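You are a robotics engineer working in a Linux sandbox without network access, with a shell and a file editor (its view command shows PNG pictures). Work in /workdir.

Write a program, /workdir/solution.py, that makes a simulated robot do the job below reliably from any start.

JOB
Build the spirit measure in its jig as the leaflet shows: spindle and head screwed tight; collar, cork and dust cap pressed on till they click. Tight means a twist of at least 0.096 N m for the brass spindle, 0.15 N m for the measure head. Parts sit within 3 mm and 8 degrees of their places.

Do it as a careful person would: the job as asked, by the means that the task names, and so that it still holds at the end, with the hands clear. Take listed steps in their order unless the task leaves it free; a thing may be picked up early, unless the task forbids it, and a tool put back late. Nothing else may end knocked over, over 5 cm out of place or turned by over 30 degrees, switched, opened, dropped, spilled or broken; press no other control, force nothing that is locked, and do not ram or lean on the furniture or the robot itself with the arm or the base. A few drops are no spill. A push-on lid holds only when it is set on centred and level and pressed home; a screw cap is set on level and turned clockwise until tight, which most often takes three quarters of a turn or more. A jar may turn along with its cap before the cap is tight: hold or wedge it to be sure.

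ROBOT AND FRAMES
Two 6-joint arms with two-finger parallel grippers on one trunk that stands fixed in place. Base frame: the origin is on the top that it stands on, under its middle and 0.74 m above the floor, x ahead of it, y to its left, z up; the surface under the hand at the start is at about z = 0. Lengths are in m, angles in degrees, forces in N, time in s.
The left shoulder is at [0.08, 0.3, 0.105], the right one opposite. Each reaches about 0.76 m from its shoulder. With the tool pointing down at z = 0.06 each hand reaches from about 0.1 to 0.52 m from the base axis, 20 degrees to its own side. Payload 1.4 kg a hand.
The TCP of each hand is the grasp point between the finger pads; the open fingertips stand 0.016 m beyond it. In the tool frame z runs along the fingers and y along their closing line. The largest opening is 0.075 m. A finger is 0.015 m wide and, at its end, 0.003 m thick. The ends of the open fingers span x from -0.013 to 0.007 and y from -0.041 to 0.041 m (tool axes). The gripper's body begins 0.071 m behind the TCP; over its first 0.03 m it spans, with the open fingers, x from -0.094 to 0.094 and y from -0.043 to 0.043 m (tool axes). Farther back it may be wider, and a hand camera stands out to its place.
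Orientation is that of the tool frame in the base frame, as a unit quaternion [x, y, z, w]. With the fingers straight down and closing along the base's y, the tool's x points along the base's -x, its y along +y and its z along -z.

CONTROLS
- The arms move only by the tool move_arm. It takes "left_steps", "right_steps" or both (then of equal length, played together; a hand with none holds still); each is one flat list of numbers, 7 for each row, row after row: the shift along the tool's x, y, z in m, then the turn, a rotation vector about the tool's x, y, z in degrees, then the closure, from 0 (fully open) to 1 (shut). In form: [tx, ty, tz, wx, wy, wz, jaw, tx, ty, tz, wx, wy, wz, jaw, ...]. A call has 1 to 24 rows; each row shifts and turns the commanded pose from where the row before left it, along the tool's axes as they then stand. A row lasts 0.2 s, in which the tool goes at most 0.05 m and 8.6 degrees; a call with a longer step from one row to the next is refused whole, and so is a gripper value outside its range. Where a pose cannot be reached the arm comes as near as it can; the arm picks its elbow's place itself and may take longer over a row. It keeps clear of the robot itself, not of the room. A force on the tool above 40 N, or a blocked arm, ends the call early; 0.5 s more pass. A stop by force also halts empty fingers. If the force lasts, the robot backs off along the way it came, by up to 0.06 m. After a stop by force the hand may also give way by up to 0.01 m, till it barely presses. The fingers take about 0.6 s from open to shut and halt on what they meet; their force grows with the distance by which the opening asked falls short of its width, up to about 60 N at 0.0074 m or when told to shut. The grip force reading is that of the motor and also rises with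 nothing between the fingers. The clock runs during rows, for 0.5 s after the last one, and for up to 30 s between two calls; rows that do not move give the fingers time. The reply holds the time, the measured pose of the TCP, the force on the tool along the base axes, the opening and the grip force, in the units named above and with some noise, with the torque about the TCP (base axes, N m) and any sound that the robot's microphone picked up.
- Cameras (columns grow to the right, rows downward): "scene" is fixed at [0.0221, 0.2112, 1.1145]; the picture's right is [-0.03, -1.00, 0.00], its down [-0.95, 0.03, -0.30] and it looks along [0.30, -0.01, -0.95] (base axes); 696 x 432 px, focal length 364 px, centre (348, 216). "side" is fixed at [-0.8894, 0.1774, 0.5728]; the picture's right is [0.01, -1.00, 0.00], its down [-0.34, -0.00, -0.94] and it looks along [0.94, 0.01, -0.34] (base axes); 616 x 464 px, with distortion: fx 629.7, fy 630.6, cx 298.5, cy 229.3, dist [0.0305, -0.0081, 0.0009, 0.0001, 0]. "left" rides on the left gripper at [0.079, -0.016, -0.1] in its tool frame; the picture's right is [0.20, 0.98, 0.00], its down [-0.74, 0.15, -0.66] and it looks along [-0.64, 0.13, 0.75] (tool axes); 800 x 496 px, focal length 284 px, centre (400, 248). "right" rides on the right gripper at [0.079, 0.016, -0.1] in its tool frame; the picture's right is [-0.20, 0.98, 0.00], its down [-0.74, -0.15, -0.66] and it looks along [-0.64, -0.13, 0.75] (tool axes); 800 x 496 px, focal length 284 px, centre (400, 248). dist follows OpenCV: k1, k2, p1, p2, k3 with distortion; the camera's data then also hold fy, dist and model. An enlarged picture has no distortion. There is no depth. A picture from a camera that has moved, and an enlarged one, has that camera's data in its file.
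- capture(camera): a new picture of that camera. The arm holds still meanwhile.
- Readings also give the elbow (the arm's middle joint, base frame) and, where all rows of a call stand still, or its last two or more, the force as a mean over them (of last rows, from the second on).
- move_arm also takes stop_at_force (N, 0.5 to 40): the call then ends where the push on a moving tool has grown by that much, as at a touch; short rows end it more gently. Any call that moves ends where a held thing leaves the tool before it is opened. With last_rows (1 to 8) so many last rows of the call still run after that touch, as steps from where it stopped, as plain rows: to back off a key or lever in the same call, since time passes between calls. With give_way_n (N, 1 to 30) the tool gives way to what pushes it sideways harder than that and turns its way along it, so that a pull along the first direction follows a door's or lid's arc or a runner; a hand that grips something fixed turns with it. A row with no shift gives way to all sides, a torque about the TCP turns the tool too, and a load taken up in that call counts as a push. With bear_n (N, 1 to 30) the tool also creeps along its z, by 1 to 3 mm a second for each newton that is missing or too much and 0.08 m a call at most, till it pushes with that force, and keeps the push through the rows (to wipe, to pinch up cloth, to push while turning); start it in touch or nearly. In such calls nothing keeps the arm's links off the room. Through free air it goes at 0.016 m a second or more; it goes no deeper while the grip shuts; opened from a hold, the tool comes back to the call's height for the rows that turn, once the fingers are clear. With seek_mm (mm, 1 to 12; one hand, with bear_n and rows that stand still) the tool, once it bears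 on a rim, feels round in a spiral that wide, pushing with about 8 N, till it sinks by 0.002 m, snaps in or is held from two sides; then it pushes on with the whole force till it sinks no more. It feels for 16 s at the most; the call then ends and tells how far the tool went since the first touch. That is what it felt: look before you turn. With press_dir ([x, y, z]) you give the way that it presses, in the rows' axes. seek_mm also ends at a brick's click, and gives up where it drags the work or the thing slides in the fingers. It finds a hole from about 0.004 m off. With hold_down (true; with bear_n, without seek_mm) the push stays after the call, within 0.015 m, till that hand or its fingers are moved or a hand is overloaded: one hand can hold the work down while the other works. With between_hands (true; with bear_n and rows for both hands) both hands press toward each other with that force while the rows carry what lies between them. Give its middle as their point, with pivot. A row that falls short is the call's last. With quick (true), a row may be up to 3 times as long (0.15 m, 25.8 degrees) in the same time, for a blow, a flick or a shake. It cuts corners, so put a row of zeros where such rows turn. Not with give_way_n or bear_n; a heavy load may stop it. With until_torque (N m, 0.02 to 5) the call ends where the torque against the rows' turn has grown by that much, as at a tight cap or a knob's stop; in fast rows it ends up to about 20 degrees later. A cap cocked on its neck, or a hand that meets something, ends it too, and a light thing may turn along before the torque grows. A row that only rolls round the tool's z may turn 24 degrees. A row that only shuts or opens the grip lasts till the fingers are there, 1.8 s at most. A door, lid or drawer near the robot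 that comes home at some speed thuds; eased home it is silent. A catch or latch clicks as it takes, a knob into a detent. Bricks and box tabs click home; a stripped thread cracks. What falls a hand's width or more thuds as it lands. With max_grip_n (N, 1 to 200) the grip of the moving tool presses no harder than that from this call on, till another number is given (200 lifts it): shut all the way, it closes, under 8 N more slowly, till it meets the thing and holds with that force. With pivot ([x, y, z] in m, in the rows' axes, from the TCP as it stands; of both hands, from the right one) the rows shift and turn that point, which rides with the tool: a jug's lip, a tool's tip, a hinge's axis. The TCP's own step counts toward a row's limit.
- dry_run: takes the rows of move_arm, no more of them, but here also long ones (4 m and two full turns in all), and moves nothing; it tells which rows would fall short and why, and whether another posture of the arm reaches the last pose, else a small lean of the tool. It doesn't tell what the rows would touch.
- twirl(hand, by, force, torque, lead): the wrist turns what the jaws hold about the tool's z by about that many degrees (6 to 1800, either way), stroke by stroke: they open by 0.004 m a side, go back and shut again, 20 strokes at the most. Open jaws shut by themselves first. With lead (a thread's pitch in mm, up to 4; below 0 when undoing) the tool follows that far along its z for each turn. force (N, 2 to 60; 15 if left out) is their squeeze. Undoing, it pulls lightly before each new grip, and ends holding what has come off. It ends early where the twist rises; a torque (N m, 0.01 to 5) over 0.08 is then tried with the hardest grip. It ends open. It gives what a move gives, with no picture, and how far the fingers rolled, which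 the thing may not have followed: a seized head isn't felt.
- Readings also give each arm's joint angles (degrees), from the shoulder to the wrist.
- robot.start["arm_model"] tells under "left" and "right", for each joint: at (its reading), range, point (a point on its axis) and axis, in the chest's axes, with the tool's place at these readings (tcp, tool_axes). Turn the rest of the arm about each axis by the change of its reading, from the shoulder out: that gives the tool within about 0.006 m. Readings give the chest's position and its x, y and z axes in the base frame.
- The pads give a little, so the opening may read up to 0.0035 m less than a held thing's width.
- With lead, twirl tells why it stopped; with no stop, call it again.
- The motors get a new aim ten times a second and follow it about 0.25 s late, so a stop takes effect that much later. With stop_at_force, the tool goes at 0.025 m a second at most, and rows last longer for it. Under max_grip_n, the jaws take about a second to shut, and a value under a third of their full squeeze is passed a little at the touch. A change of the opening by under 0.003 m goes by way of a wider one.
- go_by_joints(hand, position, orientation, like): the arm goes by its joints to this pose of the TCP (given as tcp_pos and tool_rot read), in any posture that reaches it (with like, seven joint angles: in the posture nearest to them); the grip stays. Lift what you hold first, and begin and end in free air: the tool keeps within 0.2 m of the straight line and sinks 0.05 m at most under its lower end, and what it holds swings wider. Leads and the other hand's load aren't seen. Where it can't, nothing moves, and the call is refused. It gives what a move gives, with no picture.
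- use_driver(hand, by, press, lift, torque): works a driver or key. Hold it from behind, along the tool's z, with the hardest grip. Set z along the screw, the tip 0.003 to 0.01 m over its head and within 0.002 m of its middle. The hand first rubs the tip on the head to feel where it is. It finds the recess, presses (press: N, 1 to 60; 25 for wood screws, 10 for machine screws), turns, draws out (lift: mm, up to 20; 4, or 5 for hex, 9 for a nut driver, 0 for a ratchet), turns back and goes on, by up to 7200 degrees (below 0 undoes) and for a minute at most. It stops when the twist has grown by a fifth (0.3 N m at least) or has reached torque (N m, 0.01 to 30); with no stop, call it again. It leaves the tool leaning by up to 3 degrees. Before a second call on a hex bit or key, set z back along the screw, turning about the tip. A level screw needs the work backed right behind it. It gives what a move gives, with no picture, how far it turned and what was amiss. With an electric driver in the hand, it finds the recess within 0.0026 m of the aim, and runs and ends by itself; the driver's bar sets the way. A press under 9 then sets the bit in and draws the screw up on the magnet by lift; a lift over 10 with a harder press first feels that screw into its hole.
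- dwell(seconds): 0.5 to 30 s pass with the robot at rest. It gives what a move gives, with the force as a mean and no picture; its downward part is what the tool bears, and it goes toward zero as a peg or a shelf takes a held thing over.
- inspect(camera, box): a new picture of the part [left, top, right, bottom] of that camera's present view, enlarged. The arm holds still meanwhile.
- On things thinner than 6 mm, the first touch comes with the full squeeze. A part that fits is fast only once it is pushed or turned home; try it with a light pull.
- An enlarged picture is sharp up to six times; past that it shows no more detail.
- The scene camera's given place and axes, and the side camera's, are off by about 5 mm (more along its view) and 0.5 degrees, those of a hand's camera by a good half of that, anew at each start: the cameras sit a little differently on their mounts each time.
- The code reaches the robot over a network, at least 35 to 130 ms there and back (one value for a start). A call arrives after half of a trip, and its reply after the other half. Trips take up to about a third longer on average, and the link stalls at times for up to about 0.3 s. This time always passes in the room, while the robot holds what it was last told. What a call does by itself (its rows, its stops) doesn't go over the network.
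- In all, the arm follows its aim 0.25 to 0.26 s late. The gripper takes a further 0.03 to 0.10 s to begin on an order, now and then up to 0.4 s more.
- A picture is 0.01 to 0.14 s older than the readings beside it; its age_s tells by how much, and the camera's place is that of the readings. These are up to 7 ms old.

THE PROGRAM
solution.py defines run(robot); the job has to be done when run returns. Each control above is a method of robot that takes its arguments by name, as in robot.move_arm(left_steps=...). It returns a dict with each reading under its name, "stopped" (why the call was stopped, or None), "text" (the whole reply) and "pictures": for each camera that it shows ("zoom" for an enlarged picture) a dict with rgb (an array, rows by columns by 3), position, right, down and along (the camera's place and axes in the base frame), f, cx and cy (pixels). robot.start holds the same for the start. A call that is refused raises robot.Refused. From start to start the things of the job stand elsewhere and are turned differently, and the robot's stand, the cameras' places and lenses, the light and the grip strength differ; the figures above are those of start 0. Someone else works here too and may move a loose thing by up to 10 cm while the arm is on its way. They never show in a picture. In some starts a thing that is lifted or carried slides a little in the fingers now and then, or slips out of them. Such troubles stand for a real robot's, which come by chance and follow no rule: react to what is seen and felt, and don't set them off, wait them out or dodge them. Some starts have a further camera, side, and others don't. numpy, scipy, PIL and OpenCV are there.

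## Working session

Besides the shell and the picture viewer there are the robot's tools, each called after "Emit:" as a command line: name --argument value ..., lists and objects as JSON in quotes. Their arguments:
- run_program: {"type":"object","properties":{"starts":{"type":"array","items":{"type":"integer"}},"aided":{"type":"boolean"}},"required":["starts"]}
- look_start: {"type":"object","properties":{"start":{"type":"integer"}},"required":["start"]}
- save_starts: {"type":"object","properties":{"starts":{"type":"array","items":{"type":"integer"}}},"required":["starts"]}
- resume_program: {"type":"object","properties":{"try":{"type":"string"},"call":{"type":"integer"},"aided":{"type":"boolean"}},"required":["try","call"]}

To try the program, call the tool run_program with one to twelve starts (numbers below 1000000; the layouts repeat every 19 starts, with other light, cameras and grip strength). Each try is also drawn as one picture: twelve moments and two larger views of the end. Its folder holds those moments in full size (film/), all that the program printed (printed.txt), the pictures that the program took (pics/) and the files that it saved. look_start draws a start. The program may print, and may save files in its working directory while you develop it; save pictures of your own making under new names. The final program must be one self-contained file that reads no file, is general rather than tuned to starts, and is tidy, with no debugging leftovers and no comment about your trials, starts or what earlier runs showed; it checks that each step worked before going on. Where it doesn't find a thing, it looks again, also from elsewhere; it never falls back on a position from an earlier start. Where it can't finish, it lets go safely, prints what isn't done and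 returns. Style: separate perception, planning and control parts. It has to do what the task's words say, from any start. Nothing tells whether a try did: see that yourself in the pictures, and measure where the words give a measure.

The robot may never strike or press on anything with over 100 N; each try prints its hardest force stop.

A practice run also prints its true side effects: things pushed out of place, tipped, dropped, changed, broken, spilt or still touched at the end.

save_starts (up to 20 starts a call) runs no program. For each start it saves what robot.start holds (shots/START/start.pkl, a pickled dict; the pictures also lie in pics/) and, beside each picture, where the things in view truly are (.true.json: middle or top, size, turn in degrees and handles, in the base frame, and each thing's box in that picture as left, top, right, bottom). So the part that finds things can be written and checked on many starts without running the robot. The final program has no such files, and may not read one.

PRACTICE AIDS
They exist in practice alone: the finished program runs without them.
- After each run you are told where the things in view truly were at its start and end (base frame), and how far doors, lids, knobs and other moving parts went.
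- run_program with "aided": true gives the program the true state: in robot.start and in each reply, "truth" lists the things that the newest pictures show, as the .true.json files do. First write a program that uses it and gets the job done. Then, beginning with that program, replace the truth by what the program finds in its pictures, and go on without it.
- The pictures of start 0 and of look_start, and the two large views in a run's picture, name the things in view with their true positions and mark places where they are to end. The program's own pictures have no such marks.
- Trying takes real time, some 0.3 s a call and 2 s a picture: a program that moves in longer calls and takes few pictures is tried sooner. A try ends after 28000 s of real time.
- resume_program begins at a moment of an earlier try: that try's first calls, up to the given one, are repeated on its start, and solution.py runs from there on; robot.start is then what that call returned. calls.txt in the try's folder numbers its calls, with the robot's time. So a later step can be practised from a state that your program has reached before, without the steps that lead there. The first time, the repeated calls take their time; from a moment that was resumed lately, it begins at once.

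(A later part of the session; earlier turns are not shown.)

```bash
cd /workdir; awk '/===== measure head/{f=1} f' runs/029_start205/notes.txt | cut -c1-180 | head -40; cat sol/j_arm.py
```

```text
  741 ===== measure head
  741 checkpoint measure head call 461
  753 grasp right 70.00 10.76 grip 54.82
[142]   763 seen:  
[143]   763 locate measure head 0.83 [3.84 2.22 0.37] z -0.09
[144]   763 locate measure head 0.84 [ 0.36  0.04 -0.07] z -0.15
  763 grasp right 72.00 10.87 grip 55.28
[145]   772 seen: head 0.15/222!! 
[146]   772 locate measure head 0.80 [-0.16  0.53  0.05] z -0.11
[147]   772 locate measure head 0.90 [ 0.29  0.05 -0.1 ] z -0.20
  772 reach [ 24.54  -0.3  -41.66]
  776 SHORT [ 0.07 -0.22  2.29 -0.72  0.16  0.11]
[148]   776 locate measure head 0.65 [-0.7  -0.12  0.48] z 0.27
  776 reach [ -4.24   0.43 -15.8 ]
[149]   778 locate measure head 0.60 [0.16 0.48 0.16] z 0.44
  778 reach [ 0.84  0.81 -0.72]
  781 shut measure head 8.80 16.40
[150]   783 held measure head 0.64 [59.65  0.22 34.2 ] [0.11 0.22 0.22] [-54.02  -0.08]
  796 check 0.84 0.23
  800 lower 0.34 56.78 lean 0.73
  801 lower -0.07 56.37 lean 0.73
  804    true measure head [0.0, 0.062] yaw -37.00 tilt 0 [0.27, 0.132]
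  815 grasp left 30.00 -38.26 grip 3.50
[151]   818 seen: head 0.49/0, cork 0.41/2, cap 0.16/312!! 
[152]   818 locate measure head 0.71 [-0.49  0.29  0.71] z 1.15
[153]   818 locate measure head 0.68 [-0.1   0.09  0.1 ] z 1.25
  818 reach [ -1.1    0.55 -75.4 ]
[154]   822 locate measure head 0.71 [-0.73 -0.08 -0.1 ] z 1.15
  822 reach [-0.57  0.45  0.07]
  825 shut measure head 43.10 16.40
[155]   827 held measure head 0.71 [ 6.96 -0.15 19.46] [ 0.15 -0.15 -0.33] [-27.45  -0.25]
  835 check 0.77 0.13
[156]   835 stack 0.72 [-0.93 -0.33  0.1   0.25 -0.04 -0.11]
  835 guide 0.38 36 [ 0.71  0.74 60.1 ] [0.04 0.04]
  836 check 0.76 0.28
[157]   836 stack 0.66 [-0.77 -0.02  0.33  0.21 -0.09 -0.05]
  836 guide 0.00 0 [ 0.24  0.39 60.  ] [0. 0.]
  836 line [ 0.16 -2.65 -0.01] 0.94 over 3.83
  838 line [0.4  1.31 0.  ] 0.97 over 4.09
  840 line [0.23 0.34 0.  ] 0.75 over 3.95

# ======================================================================================
# Control
# ======================================================================================

class Friction:
    """By how much an arm's joints trail their command. It grows with the load and is learned on the way."""
    WIDTH = np.array([.56, .56, .56, 1.27, 1.24, 1.02]) * DEG
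    WIDTH_PER_TORQUE = np.array([0, .132, .132, .33, .33, 0]) * DEG
    SAG_PER_TORQUE = np.array([0, -.03, -.025, -.05, 0, 0]) * DEG
    PULSE_START = np.array([.08, 0, -.16, -.24, -.06, -.17]) * DEG
    PULSE_GAIN = np.array([.53, .9, .76, .6, .64, .57])

    def __init__(self, hand):
        self.hand, self.sag, self.width, self.local = hand, np.zeros(6), self.WIDTH.copy(), np.zeros((2, 6))

    def lead(self, joints, way):
        """The command's lead over joints that turn the given way, from -1 through 0 to 1."""
        torques = Chain(self.hand, joints).gravity_torques()
        return self.sag + self.SAG_PER_TORQUE * torques + way * (self.width + self.WIDTH_PER_TORQUE * abs(torques))

    def pulse(self, joints, change, way):
        """The lead which, kept up for two rows, turns resting joints by a small change."""
        excess = np.minimum(abs(change) / self.PULSE_GAIN, abs(change) + 0.5 * DEG)
        return self.lead(joints, way) + way * (self.PULSE_START + self.local[(way > 0) * 1, range(6)] + excess)

    def learn_move(self, way, short):
        short = np.clip(short, -DEG, DEG) * abs(way)
        self.sag, self.width = self.sag + 0.08 * short, self.width + 0.12 * short * way
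        self.local *= 0.7

    def learn_pulse(self, way, short):
        short = np.clip(short * way, -0.4 * DEG, 0.4 * DEG) / self.PULSE_GAIN
        self.local[(way > 0) * 1, range(6)] += 0.45 * short
        self.local[(way <= 0) * 1, range(6)] += 0.15 * short


class Arm:
    """One arm, moved in true poses. It leads its sticky joints by as much as they trail."""

    def __init__(self, robot, hand, room):
        self.robot, self.hand, self.room, self.calibration = robot, hand, room, room.calibration
        self.joints, self.sense = read_joints(hand, robot.start), np.zeros(6)
        self.opening = robot.start[hand + '_gripper_width']
        self.load, self.sounds = None, []
        self.friction = Friction(hand)
        self.command, self.closure = self.joints.copy(), 0.0
        self._commanded_pose, self._reading = read_pose(hand, robot.start), robot.start
        self._lens = robot.start['pictures'][hand]
        self.mount = self._given_mount = inverse(Chain(hand, self.joints).tool) @ camera_pose(self._lens)
        room.arms[hand] = self.bulk()

    # ---- state

    @property
    def chain(self):
        return self.calibration.chain(self.hand, self.joints, self.sense)

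    @property
    def pose(self):
        return self.chain.tool

    @property
    def fingers(self):
        return Fingers(self.opening), self.pose

    def spheres(self):
        """The hand and its load in the tool frame."""
        spheres = hand_spheres(self.hand, max(self.opening, FULL_OPENING * (1 - self.closure)))
        return spheres if self.load is None else np.vstack([spheres, load_spheres(*self.load)])

    def bulk(self):
        """The whole arm, coarsely, in the base frame."""
        tool = moved_spheres(self.pose, hand_spheres(self.hand, self.opening))
        return np.vstack([tool[tool[:, 3] > 7 * MM], link_spheres(self.chain)])

    def _note_joints(self, joints):
        self.sense, self.joints = sense_after(self.sense, joints - self.joints), joints

    def _take(self, reading):
        self._reading, self.opening = reading, reading[self.hand + '_gripper_width']
        self._note_joints(read_joints(self.hand, reading))
        self._listen(reading)

    def _listen(self, reply):
        for line in re.findall(r'heard: (.*)', reply['text']):
            self.sounds += re.findall(r'[a-z]+', line)

    # ---- pictures

    def look(self, points=None, margin=10 * MM):
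        """A picture of the hand's camera, enlarged round the points if there are any."""
        if points is None:
            reply = self.robot.capture(camera=self.hand)
        else:
            wide = View(self._lens, self.pose @ self.mount)
            reply = self.robot.inspect(camera=self.hand, box=zoom_box(wide, points, margin))
        self._listen(reply)
        picture = reply['pictures'][self.hand if points is None else 'zoom']
        tool = camera_pose(picture) @ inverse(self._given_mount)
        self._note_joints(joints_near(self.hand, self.joints, tool, 0.3 * DEG))
        return View(picture, self.pose @ self.mount)

    # ---- rows

    def play(self, commands, opening=None, **options):
        """Plays a row for each set of commanded motor angles, and then one that sets the opening."""
        commands = np.clip(commands, LOWEST - 3.5 * DEG, HIGHEST + 3.5 * DEG)
        rows, pose = [], self._commanded_pose
        for joints in commands:
            move = untwist(inverse(pose) @ Chain(self.hand, joints).tool)
            count = int(max(np.linalg.norm(move[:3]) / 0.048, np.linalg.norm(move[3:]) / (8.4 * DEG))) + 1
            for following in [pose @ twist(move * k / count) for k in range(1, count + 1)]:
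                step = np.round(untwist(inverse(pose) @ following), 9)
                rows.append([*step[:3], *np.degrees(step[3:]), self.closure])
                pose = following
        if opening is not None:
            self.set_opening(opening)
            rows.append([0] * 6 + [self.closure])
        self.command, self._commanded_pose = commands[-1], pose
        for first in range(0, len(rows), 24):
            steps = [float(value) for row in rows[first:first + 24] for value in row]
            reading = self.robot.move_arm(**{self.hand + '_steps': steps}, **options)
            self._take(reading)
            DATA.append(('call', CLOCK[0], self.hand, self.command, self.joints, reading[self.hand + '_wrist_force'], reading[self.hand + '_wrist_torque'], self.opening))
            stopped = reading['stopped'] or 'out of reach' in reading['text']
            if stopped:
                self._commanded_pose = read_pose(self.hand, reading)
                self.relax()
                break
        if self.load is not None and ('left the tool' in str(reading['stopped']) or self.opening < 2.5 * MM):
            self.load = None
            raise Dropped(f'the {self.hand} hand lost its part')
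        if stopped:
            raise Stopped(f'the {self.hand} hand was stopped')

    def relax(self):
        """Commands the pose where the arm stands. Rows add up with small errors, which this also clears."""
        command = np.clip(self.relaxed(), LOWEST - 3.5 * DEG, HIGHEST + 3.5 * DEG)
        pose = Chain(self.hand, command).tool
        with suppress(self.robot.Refused):
            self._take(self.robot.go_by_joints(
                hand=self.hand, position=pose[:3, 3].tolist(), like=self._reading[self.hand + '_joint angles'],
                orientation=Rotation.from_matrix(pose[:3, :3]).as_quat().tolist()))
            self.command, self._commanded_pose = command, pose

    def relaxed(self):
        """The command under which the arm stays where it is and pushes on nothing."""
        return self.joints + self.friction.lead(self.joints, 0)

    def set_opening(self, opening):
        """Sets the opening that the next rows ask for."""
        self.closure = float(np.clip(1 - opening / FULL_OPENING, 0, 1))

    def open_to(self, opening):
        self.load = None
        self.play([self.relaxed()], opening)

    def shut(self, force):
        self.set_opening(0)
        self.play([self.command] * 2, max_grip_n=force)

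    # ---- moves

    def joints_along(self, poses):
        """The motor angles from here through the poses, and the way that each joint last turns."""
        path, sense = [self.joints], self.sense
        for pose in poses:
            joints = self.calibration.motor_joints(self.hand, pose, 9 * DEG)
            if joints is None:
                raise Failure(f'the {self.hand} hand cannot reach that far')
            play = self.calibration.play(self.hand)
            sense = sense_after(sense, joints - play * sense - path[-1])
            joints = joints - play * sense
            rows = int(abs(joints - path[-1])[1:3].max() / (6 * DEG)) + 1
            path += list(np.linspace(path[-1], joints, rows + 1)[1:])
        path = np.array(path)
        return np.vstack([path[:-1], path[-1] + 0.3 * (path[-2] - path[-1]), path[-1]]), sense

    def commands_along(self, path):
        way = np.clip(np.diff(path, axis=0) / (0.04 * DEG), -1, 1)
        return [joints + self.friction.lead(joints, w) for joints, w in zip(path[1:], way)], way[-1]

    def bearing(self, joints, point, force):
        """The extra lead with which the joints push at a point of the tool with a force."""
        chain = Chain(self.hand, joints)
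        return chain.jacobian(apply(chain.tool, point))[:3].T @ force / STIFFNESS

    def follow(self, poses, free=True):
        """Goes through the poses, one row each, and comes to rest at the last."""
        path, sense = self.joints_along(poses)
        commands, way = self.commands_along(path)
        self.play([*commands, commands[-1], path[-1] + self.friction.lead(path[-1], 0)])
        self.sense, short = sense, path[-1] - self.joints
        if free and abs(short).max() < 2 * DEG:
            steady = (abs(path[-1] - path[max(0, len(path) - 6)]) > 1.5 * DEG) & (abs(way) == 1)
            self.friction.learn_move(way * steady, short)
            DATA.append(('move', self.hand, way * steady, short, path[-1] - path[-3]))
        elif free:  #dev
            note('SHORT', short / DEG)

    def travel(self, goal):
        """Goes to the goal by a free way."""
        self.follow(Route(self.room, self.hand, self.pose, goal, self.spheres()).poses())
        self.relax()

    def slide(self, goal, step=12 * MM, free=True):
        """Goes to the goal in a straight line."""
        self.follow(straight_path(self.pose, goal, step), free)

    def glide(self, start, goal):
        """Takes the fingertips along a straight line, tilting the hand where the wrist needs that."""
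        self.follow([tilted_into_reach(self.room, self.hand, pose) for pose in straight_path(start, goal, 12 * MM)])

    def withdraw(self, shift):
        self.glide(self.pose, shifted(self.pose, shift))

    def nudge(self, change):
        """Turns joints by small angles with a short pulse, which friction does not swallow."""
        start, way = self.joints, np.sign(change) * (abs(change) > 0.06 * DEG)
        pulse = start + self.friction.pulse(start, change, way)
        self.play([pulse, pulse, self.relaxed() + change * abs(way)])
        self.friction.learn_pulse(way, start + change - self.joints)
        DATA.append(('nudge', self.hand, change, self.joints - start))

    def dip(self, point, depth):
        """Lowers or lifts a point of the tool by the shoulder alone, so that the other joints stay stuck."""
        chain, way = self.chain, np.eye(6)[1] * np.sign(depth)
        change = way * abs(depth / chain.jacobian(apply(chain.tool, point))[2, 1])
        start = self.joints + self.friction.lead(self.joints, way)
        commands = [start + change * share for share in (.35, .7, 1, 1)]
        self.play([*commands, commands[-1] - way * 0.5 * DEG])

    def before_dip(self, pose, point, depth):
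        """The pose from which a dip of that depth leads to the given one."""
        chain = self.chain
        angle, pivot = depth / chain.jacobian(apply(pose, point))[2, 1], frame(None, chain.points[1])
        return pivot @ twist(np.r_[0, 0, 0, chain.axes[1] * angle]) @ inverse(pivot) @ pose

    def wiggle(self):
        """Eases the wrist's friction to each side in turn, so that a bevel can guide what is lowered onto it."""
        ease = 0.9 * (self.friction.lead(self.joints, 1) - self.friction.lead(self.joints, 0))
        middle = self.command + np.eye(6)[1] * 0.5 * DEG
        ways = [(0, 0, 0, pitch, yaw, 0) for pitch, yaw in ((1, 1), (1, -1), (-1, -1), (-1, 1))]
        self.play([*(middle + ease * np.repeat(ways, 2, 0)), self.command])

    def lean_on(self, point, force, rows=3):
        """Pushes at a point of the tool with a force, by commanding each joint to bear its share."""
        start, goal = self.command, self.relaxed() + self.bearing(self.joints, point, force)
        self.play([start + (goal - start) * (k + 1) / rows for k in range(rows)])

    def turn(self, poses, point, force):
        """Turns about the vertical from the first pose through the others while pushing.

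        Gives the torque about the turn's axis that the joints then bear beyond their friction.
        """
        path = np.delete(self.joints_along(poses)[0], [0, -2], 0)
        commands, _ = self.commands_along(path)
        commands = [command + self.bearing(joints, point, force) for command, joints in zip(commands, path[1:])]
        self.play([*commands, commands[-1]])
        rates = (path[-1] - path[-2]) / abs(wrap(yaw_of(poses[-1]) - yaw_of(poses[-2])))
        return STIFFNESS * (path[-1] - self.joints) @ rates

    def correction(self, goal, point, slack=1.0 * DEG):
        """The joint changes that take a point of the tool to where it is in the goal pose.

        Few joints are used where the orientation allows it, since each one that moves adds scatter.
        """
        chain = self.chain
        here = apply(chain.tool, point)
        miss = np.r_[apply(goal, point) - here, untwist(goal @ inverse(chain.tool))[3:]]
        jacobian = chain.jacobian(here)
        for used in ([3, 4], [1, 3, 4], [1, 3, 4, 5], [0, 1, 3, 4, 5], [1, 2, 3, 4, 5]):
            weights = np.repeat([1 / (0.1 * MM), 1 / slack], 3)
            change = np.zeros(6)
            change[used] = np.linalg.lstsq(jacobian[:, used] * weights[:, None], miss * weights, rcond=None)[0]
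            left = miss - jacobian @ change
            if np.linalg.norm(left[:3]) < 0.5 * MM and np.linalg.norm(left[3:]) < slack:
                break
        else:
            change = np.linalg.solve(jacobian.T @ jacobian + 1e-7 * np.eye(6), jacobian.T @ miss)
        way = np.sign(change) * (abs(change) > 0.08 * DEG)
        return change - self.calibration.play(self.hand) * (way - self.sense) * abs(way) * 0.5


def sense_after(sense, turn):
    """Where joints stand in their play, from -1 to 1, after the motors have turned."""
    return np.clip(sense + turn / (0.2 * DEG) * (abs(turn) > 0.05 * DEG), -1, 1)
```

```bash
cd /workdir; awk '$2>680 && $2<1010' runs/036_start224/calls.txt | awk '{printf "%s:%s:%s ", $1,$2,substr($4,1,4)}'; echo; ls runs/036_start224/pics | grep png | awk -F_ '$1>455 && $1<640' | tr '\n' ' '
```

```text
419:685.1:move 420:689.5:move 421:690.3:go_b 422:690.4:capt 423:690.9:insp 424:691.0:insp 425:705.0:move 426:705.8:go_b 427:705.9:capt 428:706.3:insp 429:706.5:insp 430:726.4:move 431:727.2:go_b 432:727.3:capt 433:727.8:insp 434:728.0:insp 435:742.3:move 436:743.1:go_b 437:743.2:capt 438:743.6:insp 439:743.7:insp 440:757.9:move 441:758.7:go_b 442:758.8:capt 443:759.3:insp 444:759.5:insp 445:767.2:move 446:768.0:go_b 447:768.1:capt 448:768.6:insp 449:768.7:insp 450:770.8:move 451:770.8:insp 452:772.7:move 453:772.8:insp 454:774.7:move 455:774.8:insp 456:776.2:move 457:778.4:move 458:781.4:move 459:782.2:go_b 460:782.3:insp 461:796.3:move 462:797.1:go_b 463:797.2:capt 464:797.8:insp 465:797.9:insp 466:800.7:move 467:800.8:insp 468:802.4:move 469:802.5:insp 470:804.1:move 471:804.2:insp 472:805.7:move 473:807.8:move 474:810.9:move 475:811.7:go_b 476:811.8:insp 477:829.3:move 478:830.1:go_b 479:830.5:capt 480:831.0:insp 481:831.2:insp 482:833.4:move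 483:833.5:insp 484:835.0:move 485:836.1:move 486:838.3:move 487:839.5:move 488:841.7:move 489:844.8:move 490:845.6:go_b 491:845.7:insp 492:869.0:move 493:869.8:go_b 494:869.9:capt 495:870.5:insp 496:870.6:insp 497:886.1:move 498:886.9:go_b 499:887.0:capt 500:887.5:insp 501:887.7:insp 502:909.8:move 503:910.5:go_b 504:910.6:capt 505:911.1:insp 506:911.3:insp 507:927.5:move 508:928.3:go_b 509:928.3:capt 510:928.9:insp 511:929.1:insp 512:952.3:move 513:953.1:go_b 514:953.1:capt 515:953.6:insp 516:953.9:insp 517:976.2:move 518:977.0:go_b 519:977.1:capt 520:977.6:insp 521:977.8:insp 522:979.1:move 523:980.5:move 524:1003.9:move 525:1005.2:go_b 526:1005.3:capt 527:1005.8:insp 528:1006.0:insp 
458_zoom.png 461_zoom.png 464_zoom.png 470_right.png 471_zoom.png 472_zoom.png 476_right.png 477_zoom.png 478_zoom.png 481_right.png 482_zoom.png 483_zoom.png 487_right.png 488_zoom.png 489_zoom.png 492_right.png 493_zoom.png 494_zoom.png 497_right.png 498_zoom.png 499_zoom.png 501_zoom.png 503_zoom.png 505_zoom.png 511_zoom.png 514_right.png 515_zoom.png 516_zoom.png 518_zoom.png 520_zoom.png 522_zoom.png 527_zoom.png 531_right.png 532_zoom.png 533_zoom.png 535_zoom.png 543_zoom.png 546_right.png 547_zoom.png 548_zoom.png 552_right.png 553_zoom.png 554_zoom.png 557_right.png 558_zoom.png 559_zoom.png 562_right.png 563_zoom.png 564_zoom.png 568_right.png 569_zoom.png 570_zoom.png 573_right.png 574_zoom.png 575_zoom.png 581_right.png 582_zoom.png 583_zoom.png 586_right.png 587_zoom.png 588_zoom.png 591_right.png 592_zoom.png 593_zoom.png 597_right.png 598_zoom.png 599_zoom.png 602_right.png 603_zoom.png 604_zoom.png 607_right.png 608_zoom.png 609_zoom.png 615_right.png 616_zoom.png 617_zoom.png 620_right.png 621_zoom.png 622_zoom.png 625_right.png 626_zoom.png 627_zoom.png 631_right.png 632_zoom.png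 633_zoom.png 636_right.png 637_zoom.png 638_zoom.png 
```

```bash
cd /workdir; cat tmp/lib.py | head -60; cat sol/c_things.py | sed -n 1,140p
```

```text
import glob,pickle,json,sys,time
for _f in sorted(glob.glob('/workdir/sol/[a-y]_*.py')): exec(compile(open(_f).read(),_f,'exec'))
np.set_printoptions(precision=2,suppress=True,linewidth=200)
def sheet(ims,cols,path='/workdir/tmp/a.png'):
    H=max(i.shape[0] for i in ims); W=max(i.shape[1] for i in ims); g=np.zeros((-(-len(ims)//cols)*H,cols*W,3),np.uint8)
    for k,i in enumerate(ims): g[k//cols*H:k//cols*H+i.shape[0],k%cols*W:k%cols*W+i.shape[1]]=i
    cv2.imwrite(path,g[...,::-1])
def draw(view,bodies,others=(),text='',flip=False,k=1):
    im=view.rgb.clip(0,255).astype(np.uint8).copy()
    if k!=1: im=cv2.resize(im,None,fx=k,fy=k,interpolation=cv2.INTER_CUBIC if k>1 else cv2.INTER_AREA)
    for j,(s,p) in enumerate(bodies):
        o=Outline(view,s,p,[b for b in list(bodies)+list(others) if b[0] is not s])
        for q in view.pixels(apply(p,o.points))*k-.5: cv2.circle(im,tuple(int(v*16) for v in q),12,[(0,255,255),(255,0,255),(255,255,0)][j%3],-1,cv2.LINE_AA,4)
    if flip: im=im[::-1,::-1].copy()
    cv2.putText(im,text,(3,14),0,.5,(255,255,0)); return im
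def revive(d):
    if isinstance(d,str): return SHAPES[d]
    if d[0]=='Group': return Group([(revive(a),p) for a,p in d[1]])
    return globals()[d[0]](*d[1:])
def load(run):
    run=sorted(glob.glob(f'/workdir/runs/{run}'))[-1]; L=pickle.load(open(run+'/log.pkl','rb'))
    for e in L:
        e['view']=lambda e=e:View(dict(rgb=cv2.imdecode(e['jpg'],1),f=e['f'],cx=e['c'][0],cy=e['c'][1]),e['pose'])
        e['bodies']=[(revive(a),p) for a,p in e['bodies']]; e['others']=[(revive(a),p) for a,p in e['others']]
    return L
def room_of(run,n=None):
    ck=pickle.load(open('/workdir/runs/%s/ck.pkl'%run,'rb')); n=n or max(ck); st=pickle.loads(ck[n])
    room=Room(Calibration()); room.calibration.__dict__.update(st['cal']); room.__dict__.update(st['room']); return room,st
def why(room,hand,pose,spheres,ignore=()):
    joints=room.calibration.motor_joints(hand,pose)
    if joints is None:
        j=room.calibration.motor_joints(hand,pose,9)
        return 'far' if j is None else 'J%d'%np.argmax(np.maximum(LOWEST-j,j-HIGHEST))
    chain=Chain(hand,joints); links,tool=link_spheres(chain),moved_spheres(pose,spheres); bulk=tool[tool[:,3]>7*MM]
    f=dict(o=room.distances(np.vstack([tool,links[8:]]),ignore).min(),t=2*(bulk[:,2]-bulk[:,3]).min(),g=guard_distance(hand,chain.tool)-6*MM,s=gap(bulk,np.vstack([links[:5],np.r_[arm_base(hand)*[1,1,.4],.05]])),a=min(gap(np.vstack([bulk,links]),o)-.02 for n,o in room.arms.items() if n!=hand))
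    k=min(f,key=f.get); return '%s%.0f'%(k,f[k]*1000)
def table(room,name,hand,tilts,grip=None,up=0):
    part=room.loose[name]; grip=grip or STEPS[name].grip
    for tilt in tilts:
        out=[why(room,hand,shifted(grasp_pose(part,stance_of(hand,part)[1]+turn*DEG,tilt*DEG,grip*MM),UP*up),hand_spheres(hand,wide_opening(SHAPES[name].width_above(grip*MM))),(name,)) for turn in range(-90,91,15)]
        print(hand,'%3d'%tilt,' '.join('%5s'%o for o in out),len(grasps(room,hand,name,part,tilt*DEG,grip*MM)))

def ring(material, inner, outer, height, bevel, inner_bevel):
    return Shape([(r, z, material) for r, z in (
        (inner + inner_bevel, 0), (outer - bevel, 0), (outer, bevel), (outer, height - bevel),
        (outer - bevel, height), (inner + inner_bevel, height), (inner, height - inner_bevel),
        (inner, inner_bevel))])


def faces(material, *corners):
    return [(r, z, material) for r, z in corners]


SHAPES = {
    'push bar': Shape(faces('black', (0, 0), (11.2, 0), (12, .8), (12, 13.2), (11.2, 14))
                      + faces('steel', (6.5, 14), (6.5, 39.3), (5.8, 40), (2.9, 40), (2.9, 48.2), (2.1, 49), (0, 49)),
                      bar=(46, 5, 0, 8)),
    'return spring': Shape(faces('steel', (8, .2), (8.6, .2), (9.4, 1.2), (9.4, 16.8), (8.6, 17.8), (8, 17.8),
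                                 (7.2, 16.8), (7.2, 1.2)), roughness=0.35),
    'chrome housing': Shape(faces('chrome', (7.1, 0), (23, 0), (24, 1), (24, 6.6), (24, 19.85), (22.85, 21),
                                  (21.65, 21), (20.65, 20), (20.65, 7.9), (8.1, 7.9), (7.1, 6.9)),
                            creases=(0, 3, 4, 6, 7, 8, 9, 10)),
    'brass spindle': Shape(faces('brass', (0, 0), (8.2, 0), (9, .8), (9, 9.2), (8.2, 10), (6, 10), (6, 43.2),
                                 (5.2, 44), (2.9, 44), (2.9, 52.2), (2.1, 53), (0, 53))),
    'red seal': ring('red', 14, 20, 5, .7, 1.2),
    'sight tube': ring('glass', 17.6, 20, 34, .7, .2),
    'green seal': ring('green', 6.7, 20, 5, .8, 1.1),
    'measure head': Shape(faces('black', (0, 0), (21.2, 0), (22, .8), (22, 11.2), (21.2, 12), (9, 12), (9, 23.4),
                                (8.2, 24.2), (6.5, 24.2), (6.5, 51.6), (5.9, 52.2))
                          + faces('steel', (5, 52.2), (5, 61.4), (4.4, 62), (0, 62))),
    'copper collar': ring('copper', 9.65, 19, 12, 1, .9),
    'tapered cork': Shape(faces('cork', (7.1, 0), (11.4, 0), (12, .6), (10, 27.4), (9.4, 28), (7.1, 28))),
    'dust cap': Shape(faces('yellow', (0, 9.5), (5.1, 9.5), (5.1, 0), (7.4, 0), (8, .6), (8, 13.2), (7.2, 14), (0, 14)),
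                      creases=(2,)),
}
SEALS = ('red seal', 'green seal')
REVERSIBLE = ('return spring', 'sight tube', 'copper collar', *SEALS)
# The leans, in degrees, in which the parts can come to rest once they have fallen over.
FALLEN = {'push bar': (102,), 'return spring': (90,), 'chrome housing': (90, 180), 'brass spindle': (95,),
          'red seal': (), 'sight tube': (90,), 'green seal': (), 'measure head': (90, 109), 'copper collar': (90,),
          'tapered cork': (94, 180), 'dust cap': (90, 180)}
REST_HALF, REST_HEIGHT = np.array([77, 32]) * MM, 12 * MM


@dataclass(frozen=True)
class Step:
    """How one part goes into the jig. Heights are those of its foot over the table, in mm."""
    action: str
    guide: str            # the part whose axis it follows
    entry: float          # where it first meets a close fit
    depth: float          # how far below that it has surely gone in
    seat: float
    grip: float           # the fingertips' height over its foot
    tilts: tuple          # of the tool, in degrees, best first
    turns: float = 0.0    # from the start of its thread to its seat
    twist: float = 0.0    # that makes it tight, in N m
    squeeze: float = 0.0  # for screwing it in or pressing it on, in N


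STEPS = {
    'push bar': Step('set', 'jig', 31.3, 5, 20, 18, (10, 0, 20, 28, 35)),
    'return spring': Step('set', 'push bar', 60, 5, 34, 4, (10, 0, 20, 28, 35)),
    'chrome housing': Step('set', 'push bar', 60, 4.5, 52, 5, (10, 0, 20, 28, 35)),
    'brass spindle': Step('screw', 'push bar', 69, 1.5, 60, 22, (12, 5, 20, 27), 6, 0.096, 60),
    'red seal': Step('let in', 'chrome housing', 73, 0, 60, 1.0, (10, 20, 0, 28, 35)),
    'sight tube': Step('set', 'chrome housing', 73, 4.5, 64.6, 14, (10, 0, 20, 28, 35)),
    'green seal': Step('set', 'brass spindle', 104, 2.8, 98.6, 1.0, (10, 20, 0, 28, 35)),
    'measure head': Step('screw', 'brass spindle', 113, 2.8, 104.7, 3.5, (12, 18, 6, 24, 30, 36), 3, 0.15, 40),
    'copper collar': Step('press', 'measure head', 128.7, 5, 117.5, 3.5, (12, 18, 24, 30, 36), squeeze=38),
    'tapered cork': Step('press', 'measure head', 156.7, 5, 129.5, 5, (12, 18, 24, 30, 36), squeeze=38),
    'dust cap': Step('press', 'measure head', 166.7, 4.5, 157.5, 4, (12, 18, 24, 30, 36), squeeze=38),
}
PITCH = 1 * MM


class Jig:
    """The jig: a rounded plate with four bolts, and a block with four lugs and the pin on it."""
    roughness = 0.05 * MM
    HALF = np.array([65, 40]) * MM
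    THICKNESS = 6 * MM
    ROUNDING = 1.9 * MM
    BOLT = np.array([55.1, 30.05, 9.1]) * MM
    BOLT_RADIUS = 5.1 * MM
    BLOCK = np.array([42, 15, 20.25]) * MM
    LUG_X = np.array([27.15, 36.85]) * MM
    LUG_Y = np.array([5.6, 7.3, 11.85]) * MM
    LUG_Z = np.array([27.5, 30]) * MM
    PIN = np.array([4, 2.8, 30.1, 31.25]) * MM
    TOP = 31 * MM
    LEDGES = np.array([(33, 0, 30), (-33, 0, 30), (0, 30, 6), (0, -30, 6)]) * MM    # where a part can come to rest

    def __init__(self, near_edges=False):
        """The plate's near edges merge with its shadow, so they are left out unless asked for."""
        self.near_edges, level = near_edges, self.BLOCK[2]
        corners = [np.array([x, y, 1]) for x in (-1, 1) for y in (-1, 1)]
        hexagon = np.array([rot_z(k * np.pi / 3)[:, 0] for k in range(6)]) * self.BOLT_RADIUS
        self.bolts = [Prism(hexagon + self.BOLT * c, UP * (self.THICKNESS - self.BOLT[2])) for c in corners]
        (inner, bevel, outer), (shoulder, top) = self.LUG_Y, self.LUG_Z
        section = np.array([(self.LUG_X[0], y, z) for y, z in (
            (inner, level), (outer, level), (outer, top), (bevel, top), (inner, shoulder))])
        self.lugs = [Prism(section * c, c * [np.ptp(self.LUG_X), 0, 0]) for c in corners]
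        radius, tip, shoulder, top = self.PIN / MM
        foot = level / MM
        self.pin = Shape(faces('steel', (0, foot), (radius, foot), (radius, shoulder), (tip, top), (0, top)))

    def contains(self, points):
        x, y, z = np.moveaxis(points, -1, 0)
        x, y, margin = abs(x), abs(y), 0.3 * MM
        block = (x < self.BLOCK[0]) & (y < self.BLOCK[1]) & (z < self.BLOCK[2] - margin)
        lug = ((x > self.LUG_X[0] + margin) & (x < self.LUG_X[1] - margin) & (y < self.LUG_Y[2] - margin)
               & (z < self.LUG_Z[1] - margin) & (y - margin > np.interp(z, self.LUG_Z, self.LUG_Y[:2])))
        return block | lug | self.pin.contains(points)

    def outline(self, eye, spacing=1.0 * MM):
        pieces = [self.pin.outline(eye, 0.6 * spacing)]
        for k in range(4):
            out = rot_z(k * np.pi / 2)[:, 0]
            along, distance, half = np.cross(UP, out), self.HALF[k % 2], self.HALF[1 - k % 2] - 3 * MM
            near = eye @ out > distance
            core = out * (distance - self.ROUNDING) + UP * (self.ROUNDING if near else self.THICKNESS - self.ROUNDING)
            normal = unit(np.cross(along, eye - core))
            normal *= np.sign(normal @ out)
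            middle = core + normal * self.ROUNDING
            if self.near_edges or not near:
                pieces.append(segment(middle - along * half, middle + along * half, normal, int(half / spacing)))
        for bolt in self.bolts:
            pieces += bolt.edges(eye, 1.5 * spacing)
        for lug in self.lugs:
            pieces += lug.edges(eye, 2.0 * spacing, creases=True)
        return [np.vstack(column) for column in zip(*pieces)]


class Fingers:
    """The two finger blades in the tool frame, for a given opening."""
    EDGE = 6.5 * MM
    TIP = 14.5 * MM
    BACK = np.array([0, 27.1, 45, 58, 67, 72, 82]) * MM
    WIDTH = np.array([13.6, 36.5, 52, 75, 108, 108, 108]) * MM
    THICKNESS = np.array([3.03, 7.75, 15.2, 20.6, 24.3, 26.4, 30]) * MM

    def __init__(self, opening):
```

```bash
cd /workdir; cat sol/h_plan.py
```

```text
# ======================================================================================
# Planning
# ======================================================================================

FAR_OUT = np.inf


def hand_spheres(hand, opening):
    """Spheres (x, y, z, radius) in the tool frame that cover the fingers, the gripper and its camera."""
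    spheres = []
    for back in np.array([0, 8, 16, 24, 33, 42, 51, 60, 68, 80]) * MM:
        width, thickness = (np.interp(back, Fingers.BACK, v) for v in (Fingers.WIDTH, Fingers.THICKNESS))
        radius = min(thickness / 2, 8 * MM)
        for x in np.linspace(radius, width - radius, int(width / max(7 * MM, 1.5 * radius)) + 2):
            for y in {radius, thickness - radius}:
                spheres += [(Fingers.EDGE - x, side * (opening / 2 + y), FINGERTIP - radius - back, radius)
                            for side in (-1, 1)]
    spheres += [(x, y, -.088, .018) for x in np.linspace(-.09, .005, 5) for y in (-.035, 0, .035)]
    spheres += [(-.044, 0, z, .045) for z in (-.12, -.15)] + [(-.044, 0, z, .058) for z in (-.18, -.23)]
    spheres += [(x, -.016 * SIDES[hand], -.103, r) for x, r in ((.08, .02), (.05, .012), (.02, .012))]
    return np.array(spheres)


def load_spheres(shape, pose):
    """Spheres that cover a held part, whose pose is given in the tool frame."""
    points = [AROUND[::3] * (shape.width_above(z) / 2 - 3 * MM) + UP * z for z in (3 * MM, shape.height - 3 * MM)]
    if shape.bar is not None:
        points.append([[x, 0, 3 * MM] for x in np.linspace(-1, 1, 9) * shape.extent])
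    points = apply(pose, np.vstack(points))
    return np.c_[points, np.full(len(points), 3 * MM)]


def link_spheres(chain):
    """Spheres that cover the upper arm and the forearm."""
    t = np.linspace(0, 1, 7)[:, None]
    points = np.vstack([chain.points[k] + (chain.points[k + 1] - chain.points[k]) * t for k in (1, 2)])
    return np.c_[points, np.repeat([.045, .06], 7)]


def moved_spheres(pose, spheres):
    return np.c_[apply(pose, spheres[:, :3]), spheres[:, 3]]


def outside(*excess):
    """The distance from a box-like body, given how far a point is beyond each pair of its faces."""
    excess = np.array(excess)
    return np.linalg.norm(np.maximum(excess, 0), axis=0) + np.minimum(excess.max(0), 0)


def box_distance(points, pose, half_x, half_y, top):
    x, y, z = apply(inverse(pose), points).T
    return outside(abs(x) - half_x, abs(y) - half_y, z - top)


def part_distance(points, shape, pose):
    x, y, z = apply(inverse(pose), points).T
    foot = shape.corners[shape.corners[:, 0] > 0.85 * shape.radius, 1].max()
    stem = shape.corners[shape.corners[:, 1] >= min(foot + 1 * MM, shape.height), 0].max()
    radial = np.hypot(x, y)
    distance = np.minimum(outside(radial - shape.radius, z - foot, -z), outside(radial - stem, z - shape.height, -z))
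    if shape.bar is not None:
        distance = np.minimum(distance, box_distance(points, pose, shape.bar[0], shape.bar[1], shape.bar[3]))
    return distance


def mast_distance(points):
    """The distance from the pole that leans backward on the robot's trunk."""
    along, points = rot_y(-25 * DEG)[:, 2], points - UP * 0.1
    return np.linalg.norm(points - np.outer(np.maximum(points @ along, 0), along), axis=1) - 0.025


def guard_distance(hand, pose):
    """How far a hand keeps from where the robot's own guard halts it, near the arms' bases and the trunk."""
    spheres = [(x, side * y, z, r) for x, y, z, r in ((-2, 36, -3, 53), (1, 56, -49, 50), (-59, 37, -57, 69))
               for side in (-1, 1)] + [(89, -18 * SIDES[hand], -109, 54)]
    x, y, z, radius = moved_spheres(pose, np.array(spheres) * MM).T
    ahead, across = x - arm_base('left')[0], abs(abs(y) - arm_base('left')[1])
    found = [outside(abs(ahead) - .005, across - .071, z - .036), outside(np.hypot(ahead, across) - .019, z - .115),
             outside(np.hypot(x, y) - .009, z - .044)]
    return (np.min(found, 0) - radius).min()


class Room:
    """What stands where, and how far a set of spheres keeps from it."""
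    FAR = 0.04
    LEEWAY = 12 * MM
    WALL = 0.47    # from the jig, which is bolted to the bench, toward the leaflet
    RANGE = 0.6    # from the jig to the farthest place of a loose thing

    def __init__(self, calibration):
        self.calibration = calibration
        self.leaflet = self.rest = None
        self.loose = {}
        self.trust = {}         # the merit of the sightings on which the loose parts' poses rest
        self.astray = set()     # the parts that may have fallen over
        self.built = {}
        self.arms = {}
        self.mishaps = []       # tool poses in which a grasp has failed
        self.mistaken = []      # (name, place) where a closer look did not bear a sighting out

    @property
    def jig(self):
        return self.calibration.jig

    def knows(self, name, merit=FAIR_MERIT):
        return name in self.loose and self.trust.get(name, 1.0) > merit

    def doubtful(self, name, point):
        """Whether a part has been sought there in vain, or the wood of the seal rest may pass for it."""
        by_rest = self.rest is not None and box_distance(point, self.rest, *REST_HALF, 1) < 12 * MM
        return (by_rest and name not in SEALS) or any(
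            name == other and np.linalg.norm(point - place) < 20 * MM for other, place in self.mistaken)

    def make_sure(self, name, pose):
        """Notes the pose of a loose part that has been seen close up."""
        self.loose[name], self.trust[name] = pose, CLEAR_MERIT + 0.05
        self.astray.discard(name)

    def on_rest(self, points):
        return box_distance(points, self.rest, *REST_HALF, 1) < 0 if self.rest is not None else points[..., 2] > 1

    def on_plate(self, points):
        return box_distance(points, self.jig, *Jig.HALF, 1) < 0

    def level(self, point):
        """The height of what is under a point."""
        if box_distance(point, self.jig, *Jig.BLOCK[:2], 1) < 0:
            return Jig.LUG_Z[1]
        return REST_HEIGHT * self.on_rest(point) + Jig.THICKNESS * self.on_plate(point)

    def under(self, point):
        """The names of the flat things that are under a point."""
        return ('rest',) * int(self.on_rest(point)) + ('plate',) * int(self.on_plate(point))

    def shift(self, shift):
        """Corrects the places of all that was seen beside the jig."""
        self.leaflet = shifted(self.leaflet, shift)
        self.rest = None if self.rest is None else shifted(self.rest, shift)
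        self.loose = {name: shifted(pose, shift) for name, pose in self.loose.items()}

    def open_spots(self, step):
        """A grid of the places on the table where loose things can be."""
        spots = disc(step, self.jig[:3, 3], self.RANGE)
        spheres = np.c_[spots + UP * 5 * MM, np.zeros(len(spots))]
        return spots[self.distances(spheres, ('rest', 'plate', *self.loose)) > 0]

    def bodies(self, ignore=()):
        """The (shape, pose) of every part that is loose or in the jig."""
        poses = {**self.loose, **{name: self.jig @ pose for name, pose in self.built.items()}}
        return [(SHAPES[name], pose) for name, pose in poses.items() if name not in ignore]

    def bodies_near(self, point, ignore=()):
        """The parts and the jig, as far as they can hide what is at the point."""
        bodies = [(Jig(), self.jig), *self.bodies(ignore)]
        return [(shape, pose) for shape, pose in bodies if np.linalg.norm(pose[:2, 3] - point[:2]) < 0.15]

    def distances(self, spheres, ignore=()):
        """For each sphere its distance from the nearest thing that stands on the table."""
        points = spheres[:, :3]
        found = [outside(np.hypot(points[:, 0], points[:, 1]) - 0.05, points[:, 2] - 0.11), mast_distance(points)]
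        found += [box_distance(points, upright(arm_base(hand) * [1, 1, 0]), .04, .105, .01) for hand in SIDES]
        if self.leaflet is not None:
            x, y, z = apply(inverse(self.leaflet), points).T
            found.append(outside(abs(x) - 0.225, (-0.1 - y) * 0.852 + z * 0.524, z - 0.27, y - 0.13))
            backward = self.jig[:3, 1] * np.sign(self.jig[:3, 1] @ self.leaflet[:3, 1])
            found.append(self.WALL - (points - self.jig[:3, 3]) @ backward)
        if self.jig is not None and 'jig' not in ignore:
            x, y, z = abs(apply(inverse(self.jig), points)).T
            found += [outside(np.hypot(x - Jig.BOLT[0], y - Jig.BOLT[1]) - Jig.BOLT_RADIUS, z - Jig.BOLT[2]),
                      outside(x - Jig.BLOCK[0], y - Jig.BLOCK[1], z - Jig.TOP)]
            if 'plate' not in ignore:
                found.append(outside(x - Jig.HALF[0], y - Jig.HALF[1], z - Jig.THICKNESS - 1 * MM))
        if self.rest is not None and 'rest' not in ignore:
            found.append(box_distance(points, self.rest, *REST_HALF, REST_HEIGHT))
        low, high = points.min(0) - 0.17, points.max(0) + 0.17
        found += [part_distance(points, shape, pose) for shape, pose in self.bodies(ignore)
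                  if np.all((pose[:3, 3] > low) & (pose[:3, 3] < high + 0.05))]
        return np.min(found, 0) - spheres[:, 3]

    def clearance(self, hand, pose, spheres, ignore=(), slack=0.0, leeway=0.0):
        """How far the arm keeps from everything with its tool at the pose; -1 if out of reach.

        slack widens the joints' ranges, and leeway gives up some of the margin round the robot's own body.
        """
        joints = self.calibration.motor_joints(hand, pose, slack)
        if joints is None:
            return -1.0
        shift = self.calibration.shift(hand)
        chain = Chain(hand, joints, shift)
        links, tool = link_spheres(chain), moved_spheres(pose, spheres)
        bulk = tool[tool[:, 3] > 7 * MM]
        found = [self.FAR, self.distances(np.vstack([tool, links[8:]]), ignore).min(),
                 2 * (bulk[:, 2] - bulk[:, 3]).min(),
                 guard_distance(hand, shifted(chain.tool, -shift)) - 6 * MM + leeway,
                 gap(bulk, np.vstack([links[:5], np.r_[chain.points[0] * [1, 1, .4], .05]])) + leeway]
        found += [gap(np.vstack([bulk, links]), other) - 0.02 for name, other in self.arms.items() if name != hand]
        return min(found)


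def gap(some, others):
    """The least distance between two sets of spheres."""
    return (np.linalg.norm(some[:, None, :3] - others[:, :3], axis=2) - some[:, 3:] - others[:, 3]).min()


def stance_of(hand, pose):
    """A tool pose as distance and bearing from the arm's base, height, turn off that bearing, and tilt."""
    x, y, _ = pose[:3, 3] - arm_base(hand)
    heading, tilt = heading_and_tilt(pose)
    bearing = np.arctan2(y, x)
    return np.array([np.hypot(x, y), bearing, pose[2, 3], wrap(heading - bearing), tilt])


def pose_of(hand, stance):
    distance, bearing, height, turn, tilt = stance
    position = arm_base(hand) * [1, 1, 0] + rot_z(bearing)[:, 0] * distance + UP * height
    return tool_pose(position, bearing + turn, tilt)


def stance_path(hand, stances, step=32 * MM, turn=6 * DEG):
    """Poses through the stances in steps that fit into one row each."""
    poses = []
    for a, b in zip(stances, stances[1:]):
        distance, bearing, height, twisting, tilt = b - a
        length = np.linalg.norm([distance, bearing * max(a[0], b[0]), height])
        count = int(np.ceil(max(length / step, np.hypot(bearing + twisting, tilt) / turn) - 0.02))
        poses += [pose_of(hand, a + (b - a) * k / count) for k in range(1, count + 1)]
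    return poses


def straight_path(start, goal, step):
    move = untwist(inverse(start) @ goal)
    count = max(1, int(np.ceil(max(np.linalg.norm(move[:3]) / step, np.linalg.norm(move[3:]) / (5 * DEG)))))
    return [start @ twist(move * k / count) for k in range(1, count + 1)]


def raised(room, hand, stance, height, distance):
    """The nearest stance within reach that is at least that high and at most that far out."""
    for nearer in (0, .03, .06, .1):
        for straighten in (1, .5, 0):
            for more_tilt in np.arange(0, 56, 5) * DEG:
                other = np.array([min(stance[0], distance) - nearer, stance[1], max(stance[2], height),
                                  stance[3] * straighten, stance[4] + more_tilt])
                joints = room.calibration.motor_joints(hand, pose_of(hand, other))
                if joints is not None and joints[3] < 81 * DEG and joints[2] > 34 * DEG:
                    return other
    return stance


def tilted_into_reach(room, hand, pose):
    """The pose, tilted about the fingertips by as little as keeps the wrist off its end."""
    tip = frame(None, apply(pose, UP * FINGERTIP))
    for axis in (pose[:3, 1], rot_z(stance_of(hand, pose)[1])[:, 1]):
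        for more_tilt in np.arange(0, 40, 1.0) * DEG:
            other = tip @ twist(np.r_[0, 0, 0, -axis * more_tilt]) @ inverse(tip) @ pose
            if room.calibration.motor_joints(hand, other) is not None:
                return other
    return pose


class Route:
    """Finds a way through free air for a hand, as low and direct as is safe."""
    # The least height and the greatest distance from the arm's base.
    DETOURS = ((.1, FAR_OUT), (.125, FAR_OUT), (.15, FAR_OUT), (.1, .3), (.18, FAR_OUT), (.15, .3), (.21, FAR_OUT),
               (.15, .22), (.24, FAR_OUT), (.21, .3))

    def __init__(self, room, hand, start, goal, spheres):
        self.room, self.hand, self.spheres, self.goal = room, hand, spheres, goal
        self.slack = (3.5 if room.calibration.motor_joints(hand, start) is not None else 7) * DEG
        self.ends = [self.within_reach(stance_of(hand, pose)) for pose in (start, goal)]
        self.tight = [(pose[:3, 3], max(room.clearance(hand, pose_of(hand, end), spheres, slack=np.pi), least))
                      for pose, end, least in zip((start, goal), self.ends, (-0.1, -0.03))]

    def within_reach(self, stance):
        joints = self.room.calibration.motor_joints(self.hand, pose_of(self.hand, stance), self.slack)
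        return raised(self.room, self.hand, stance, 0, FAR_OUT) if joints is None else stance

    def is_free(self, stances, margin):
        """Near its ends a way need not keep more clear of things than the ends themselves do."""
        for pose in stance_path(self.hand, stances, 16 * MM, 3 * DEG):
            wanted = min(margin, *(least - 2 * MM + 15 * margin * np.linalg.norm(pose[:3, 3] - end)
                                   for end, least in self.tight))
            if self.room.clearance(self.hand, pose, self.spheres, slack=self.slack) < wanted:
                return False
        return True

    def detours(self):
        a, b = self.ends
        yield [a, b]
        for height, distance in self.DETOURS:
            via = ((a, FAR_OUT), (a, distance), (b, distance), (b, FAR_OUT))
            yield [a, *(raised(self.room, self.hand, stance, height, far) for stance, far in via), b]

    def roam(self, margin):
        """Grows a tree of free legs from each end till the two meet."""
        random, trees, (a, b) = np.random.default_rng(0), [[[end]] for end in self.ends], self.ends
        for _ in range(150):
            stance = a + (b - a) * np.clip(random.uniform(-.6, 1.6), 0, 1) + random.normal(0, [.05, .15, .04, .4, .2])
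            stance, met = raised(self.room, self.hand, stance, random.uniform(0.05, 0.25), FAR_OUT), []
            for tree in trees:
                branch = min(tree, key=lambda way: np.linalg.norm((way[-1] - stance) * [1, .4, 1, .1, .1]))
                if self.is_free([branch[-1], stance], margin):
                    tree.append(branch + [stance])
                    met.append(tree[-1])
            if len(met) == 2:
                return met[0] + met[1][-2::-1]
        return None

    def poses(self):
        for margin in (20 * MM, 10 * MM, 2 * MM):
            way = next((way for way in self.detours() if self.is_free(way, margin)), None) or self.roam(margin)
            if way:
                return stance_path(self.hand, way) or [self.goal]
        raise Failure(f'the {self.hand} hand has no free way')


def parking_pose(room, hand):
    """A folded pose, turned away from the other arm as far as the room allows."""
    spheres = hand_spheres(hand, FULL_OPENING)
    poses = [pose_of(hand, [distance, SIDES[hand] * bearing * DEG, .13, 0, 0])
             for bearing in (75, 55, 95, 35, 15, -5, -25) for distance in (.2, .15)]
    return max(poses, key=lambda pose: room.clearance(hand, pose, spheres))


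def lookout_poses(room, hand):
    """Free poses from which a hand's camera sees the table round its arm."""
    spheres = hand_spheres(hand, FULL_OPENING)
    poses = [pose_of(hand, [distance, bearing * DEG, .13, 0, tilt * DEG])
             for distance, tilt, way in ((.2, -10, 1), (.42, 10, -1)) for bearing in np.arange(-100, 101, 40) * way]
    return [pose for pose in poses if room.clearance(hand, pose, spheres) > 0.025
            and np.linalg.norm((pose - room.jig)[:2, 3]) < room.RANGE]


def viewing_poses(room, hand, target, ranges):
    """Free poses whose tool points at the target from one of the ranges."""
    spheres, bearing = hand_spheres(hand, FULL_OPENING), stance_of(hand, frame(None, target))[1]
    poses = [tool_pose(target, bearing + turn * DEG, tilt * DEG) @ frame(None, -UP * distance)
             for turn in (0, -25, 25, -50, 50, -75, 75) for tilt in (0, 15, 30, 45, 58) for distance in ranges]
    return [pose for pose in poses if pose[2, 3] > 0.11 and room.clearance(hand, pose, spheres) > 0.035]


def calibration_poses(room, hand, count):
    """Views of the jig from postures that differ as much as they can."""
    poses = viewing_poses(room, hand, room.jig[:3, 3], (.12, .15, .19, .24, .3))
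    if not poses:
        return []
    joints = np.array([room.calibration.motor_joints(hand, pose) for pose in poses]) * [1.5, 1, 1, 1, 1, .6]
    distances = np.array([np.linalg.norm((pose - room.jig)[:3, 3]) for pose in poses])
    chosen = [int(np.argmin(abs(joints[:, 4]) + abs(joints[:, 5]) + 8 * abs(distances - 0.17)))]
    while len(chosen) < min(count, len(poses)):
        novelty = np.linalg.norm(joints[:, None] - joints[chosen], axis=2).min(1)
        chosen.append(int(np.argmax(novelty / (0.1 + distances))))
    return [poses[k] for k in chosen[:1] + sorted(chosen[1:], key=lambda k: joints[k, 5])]
```

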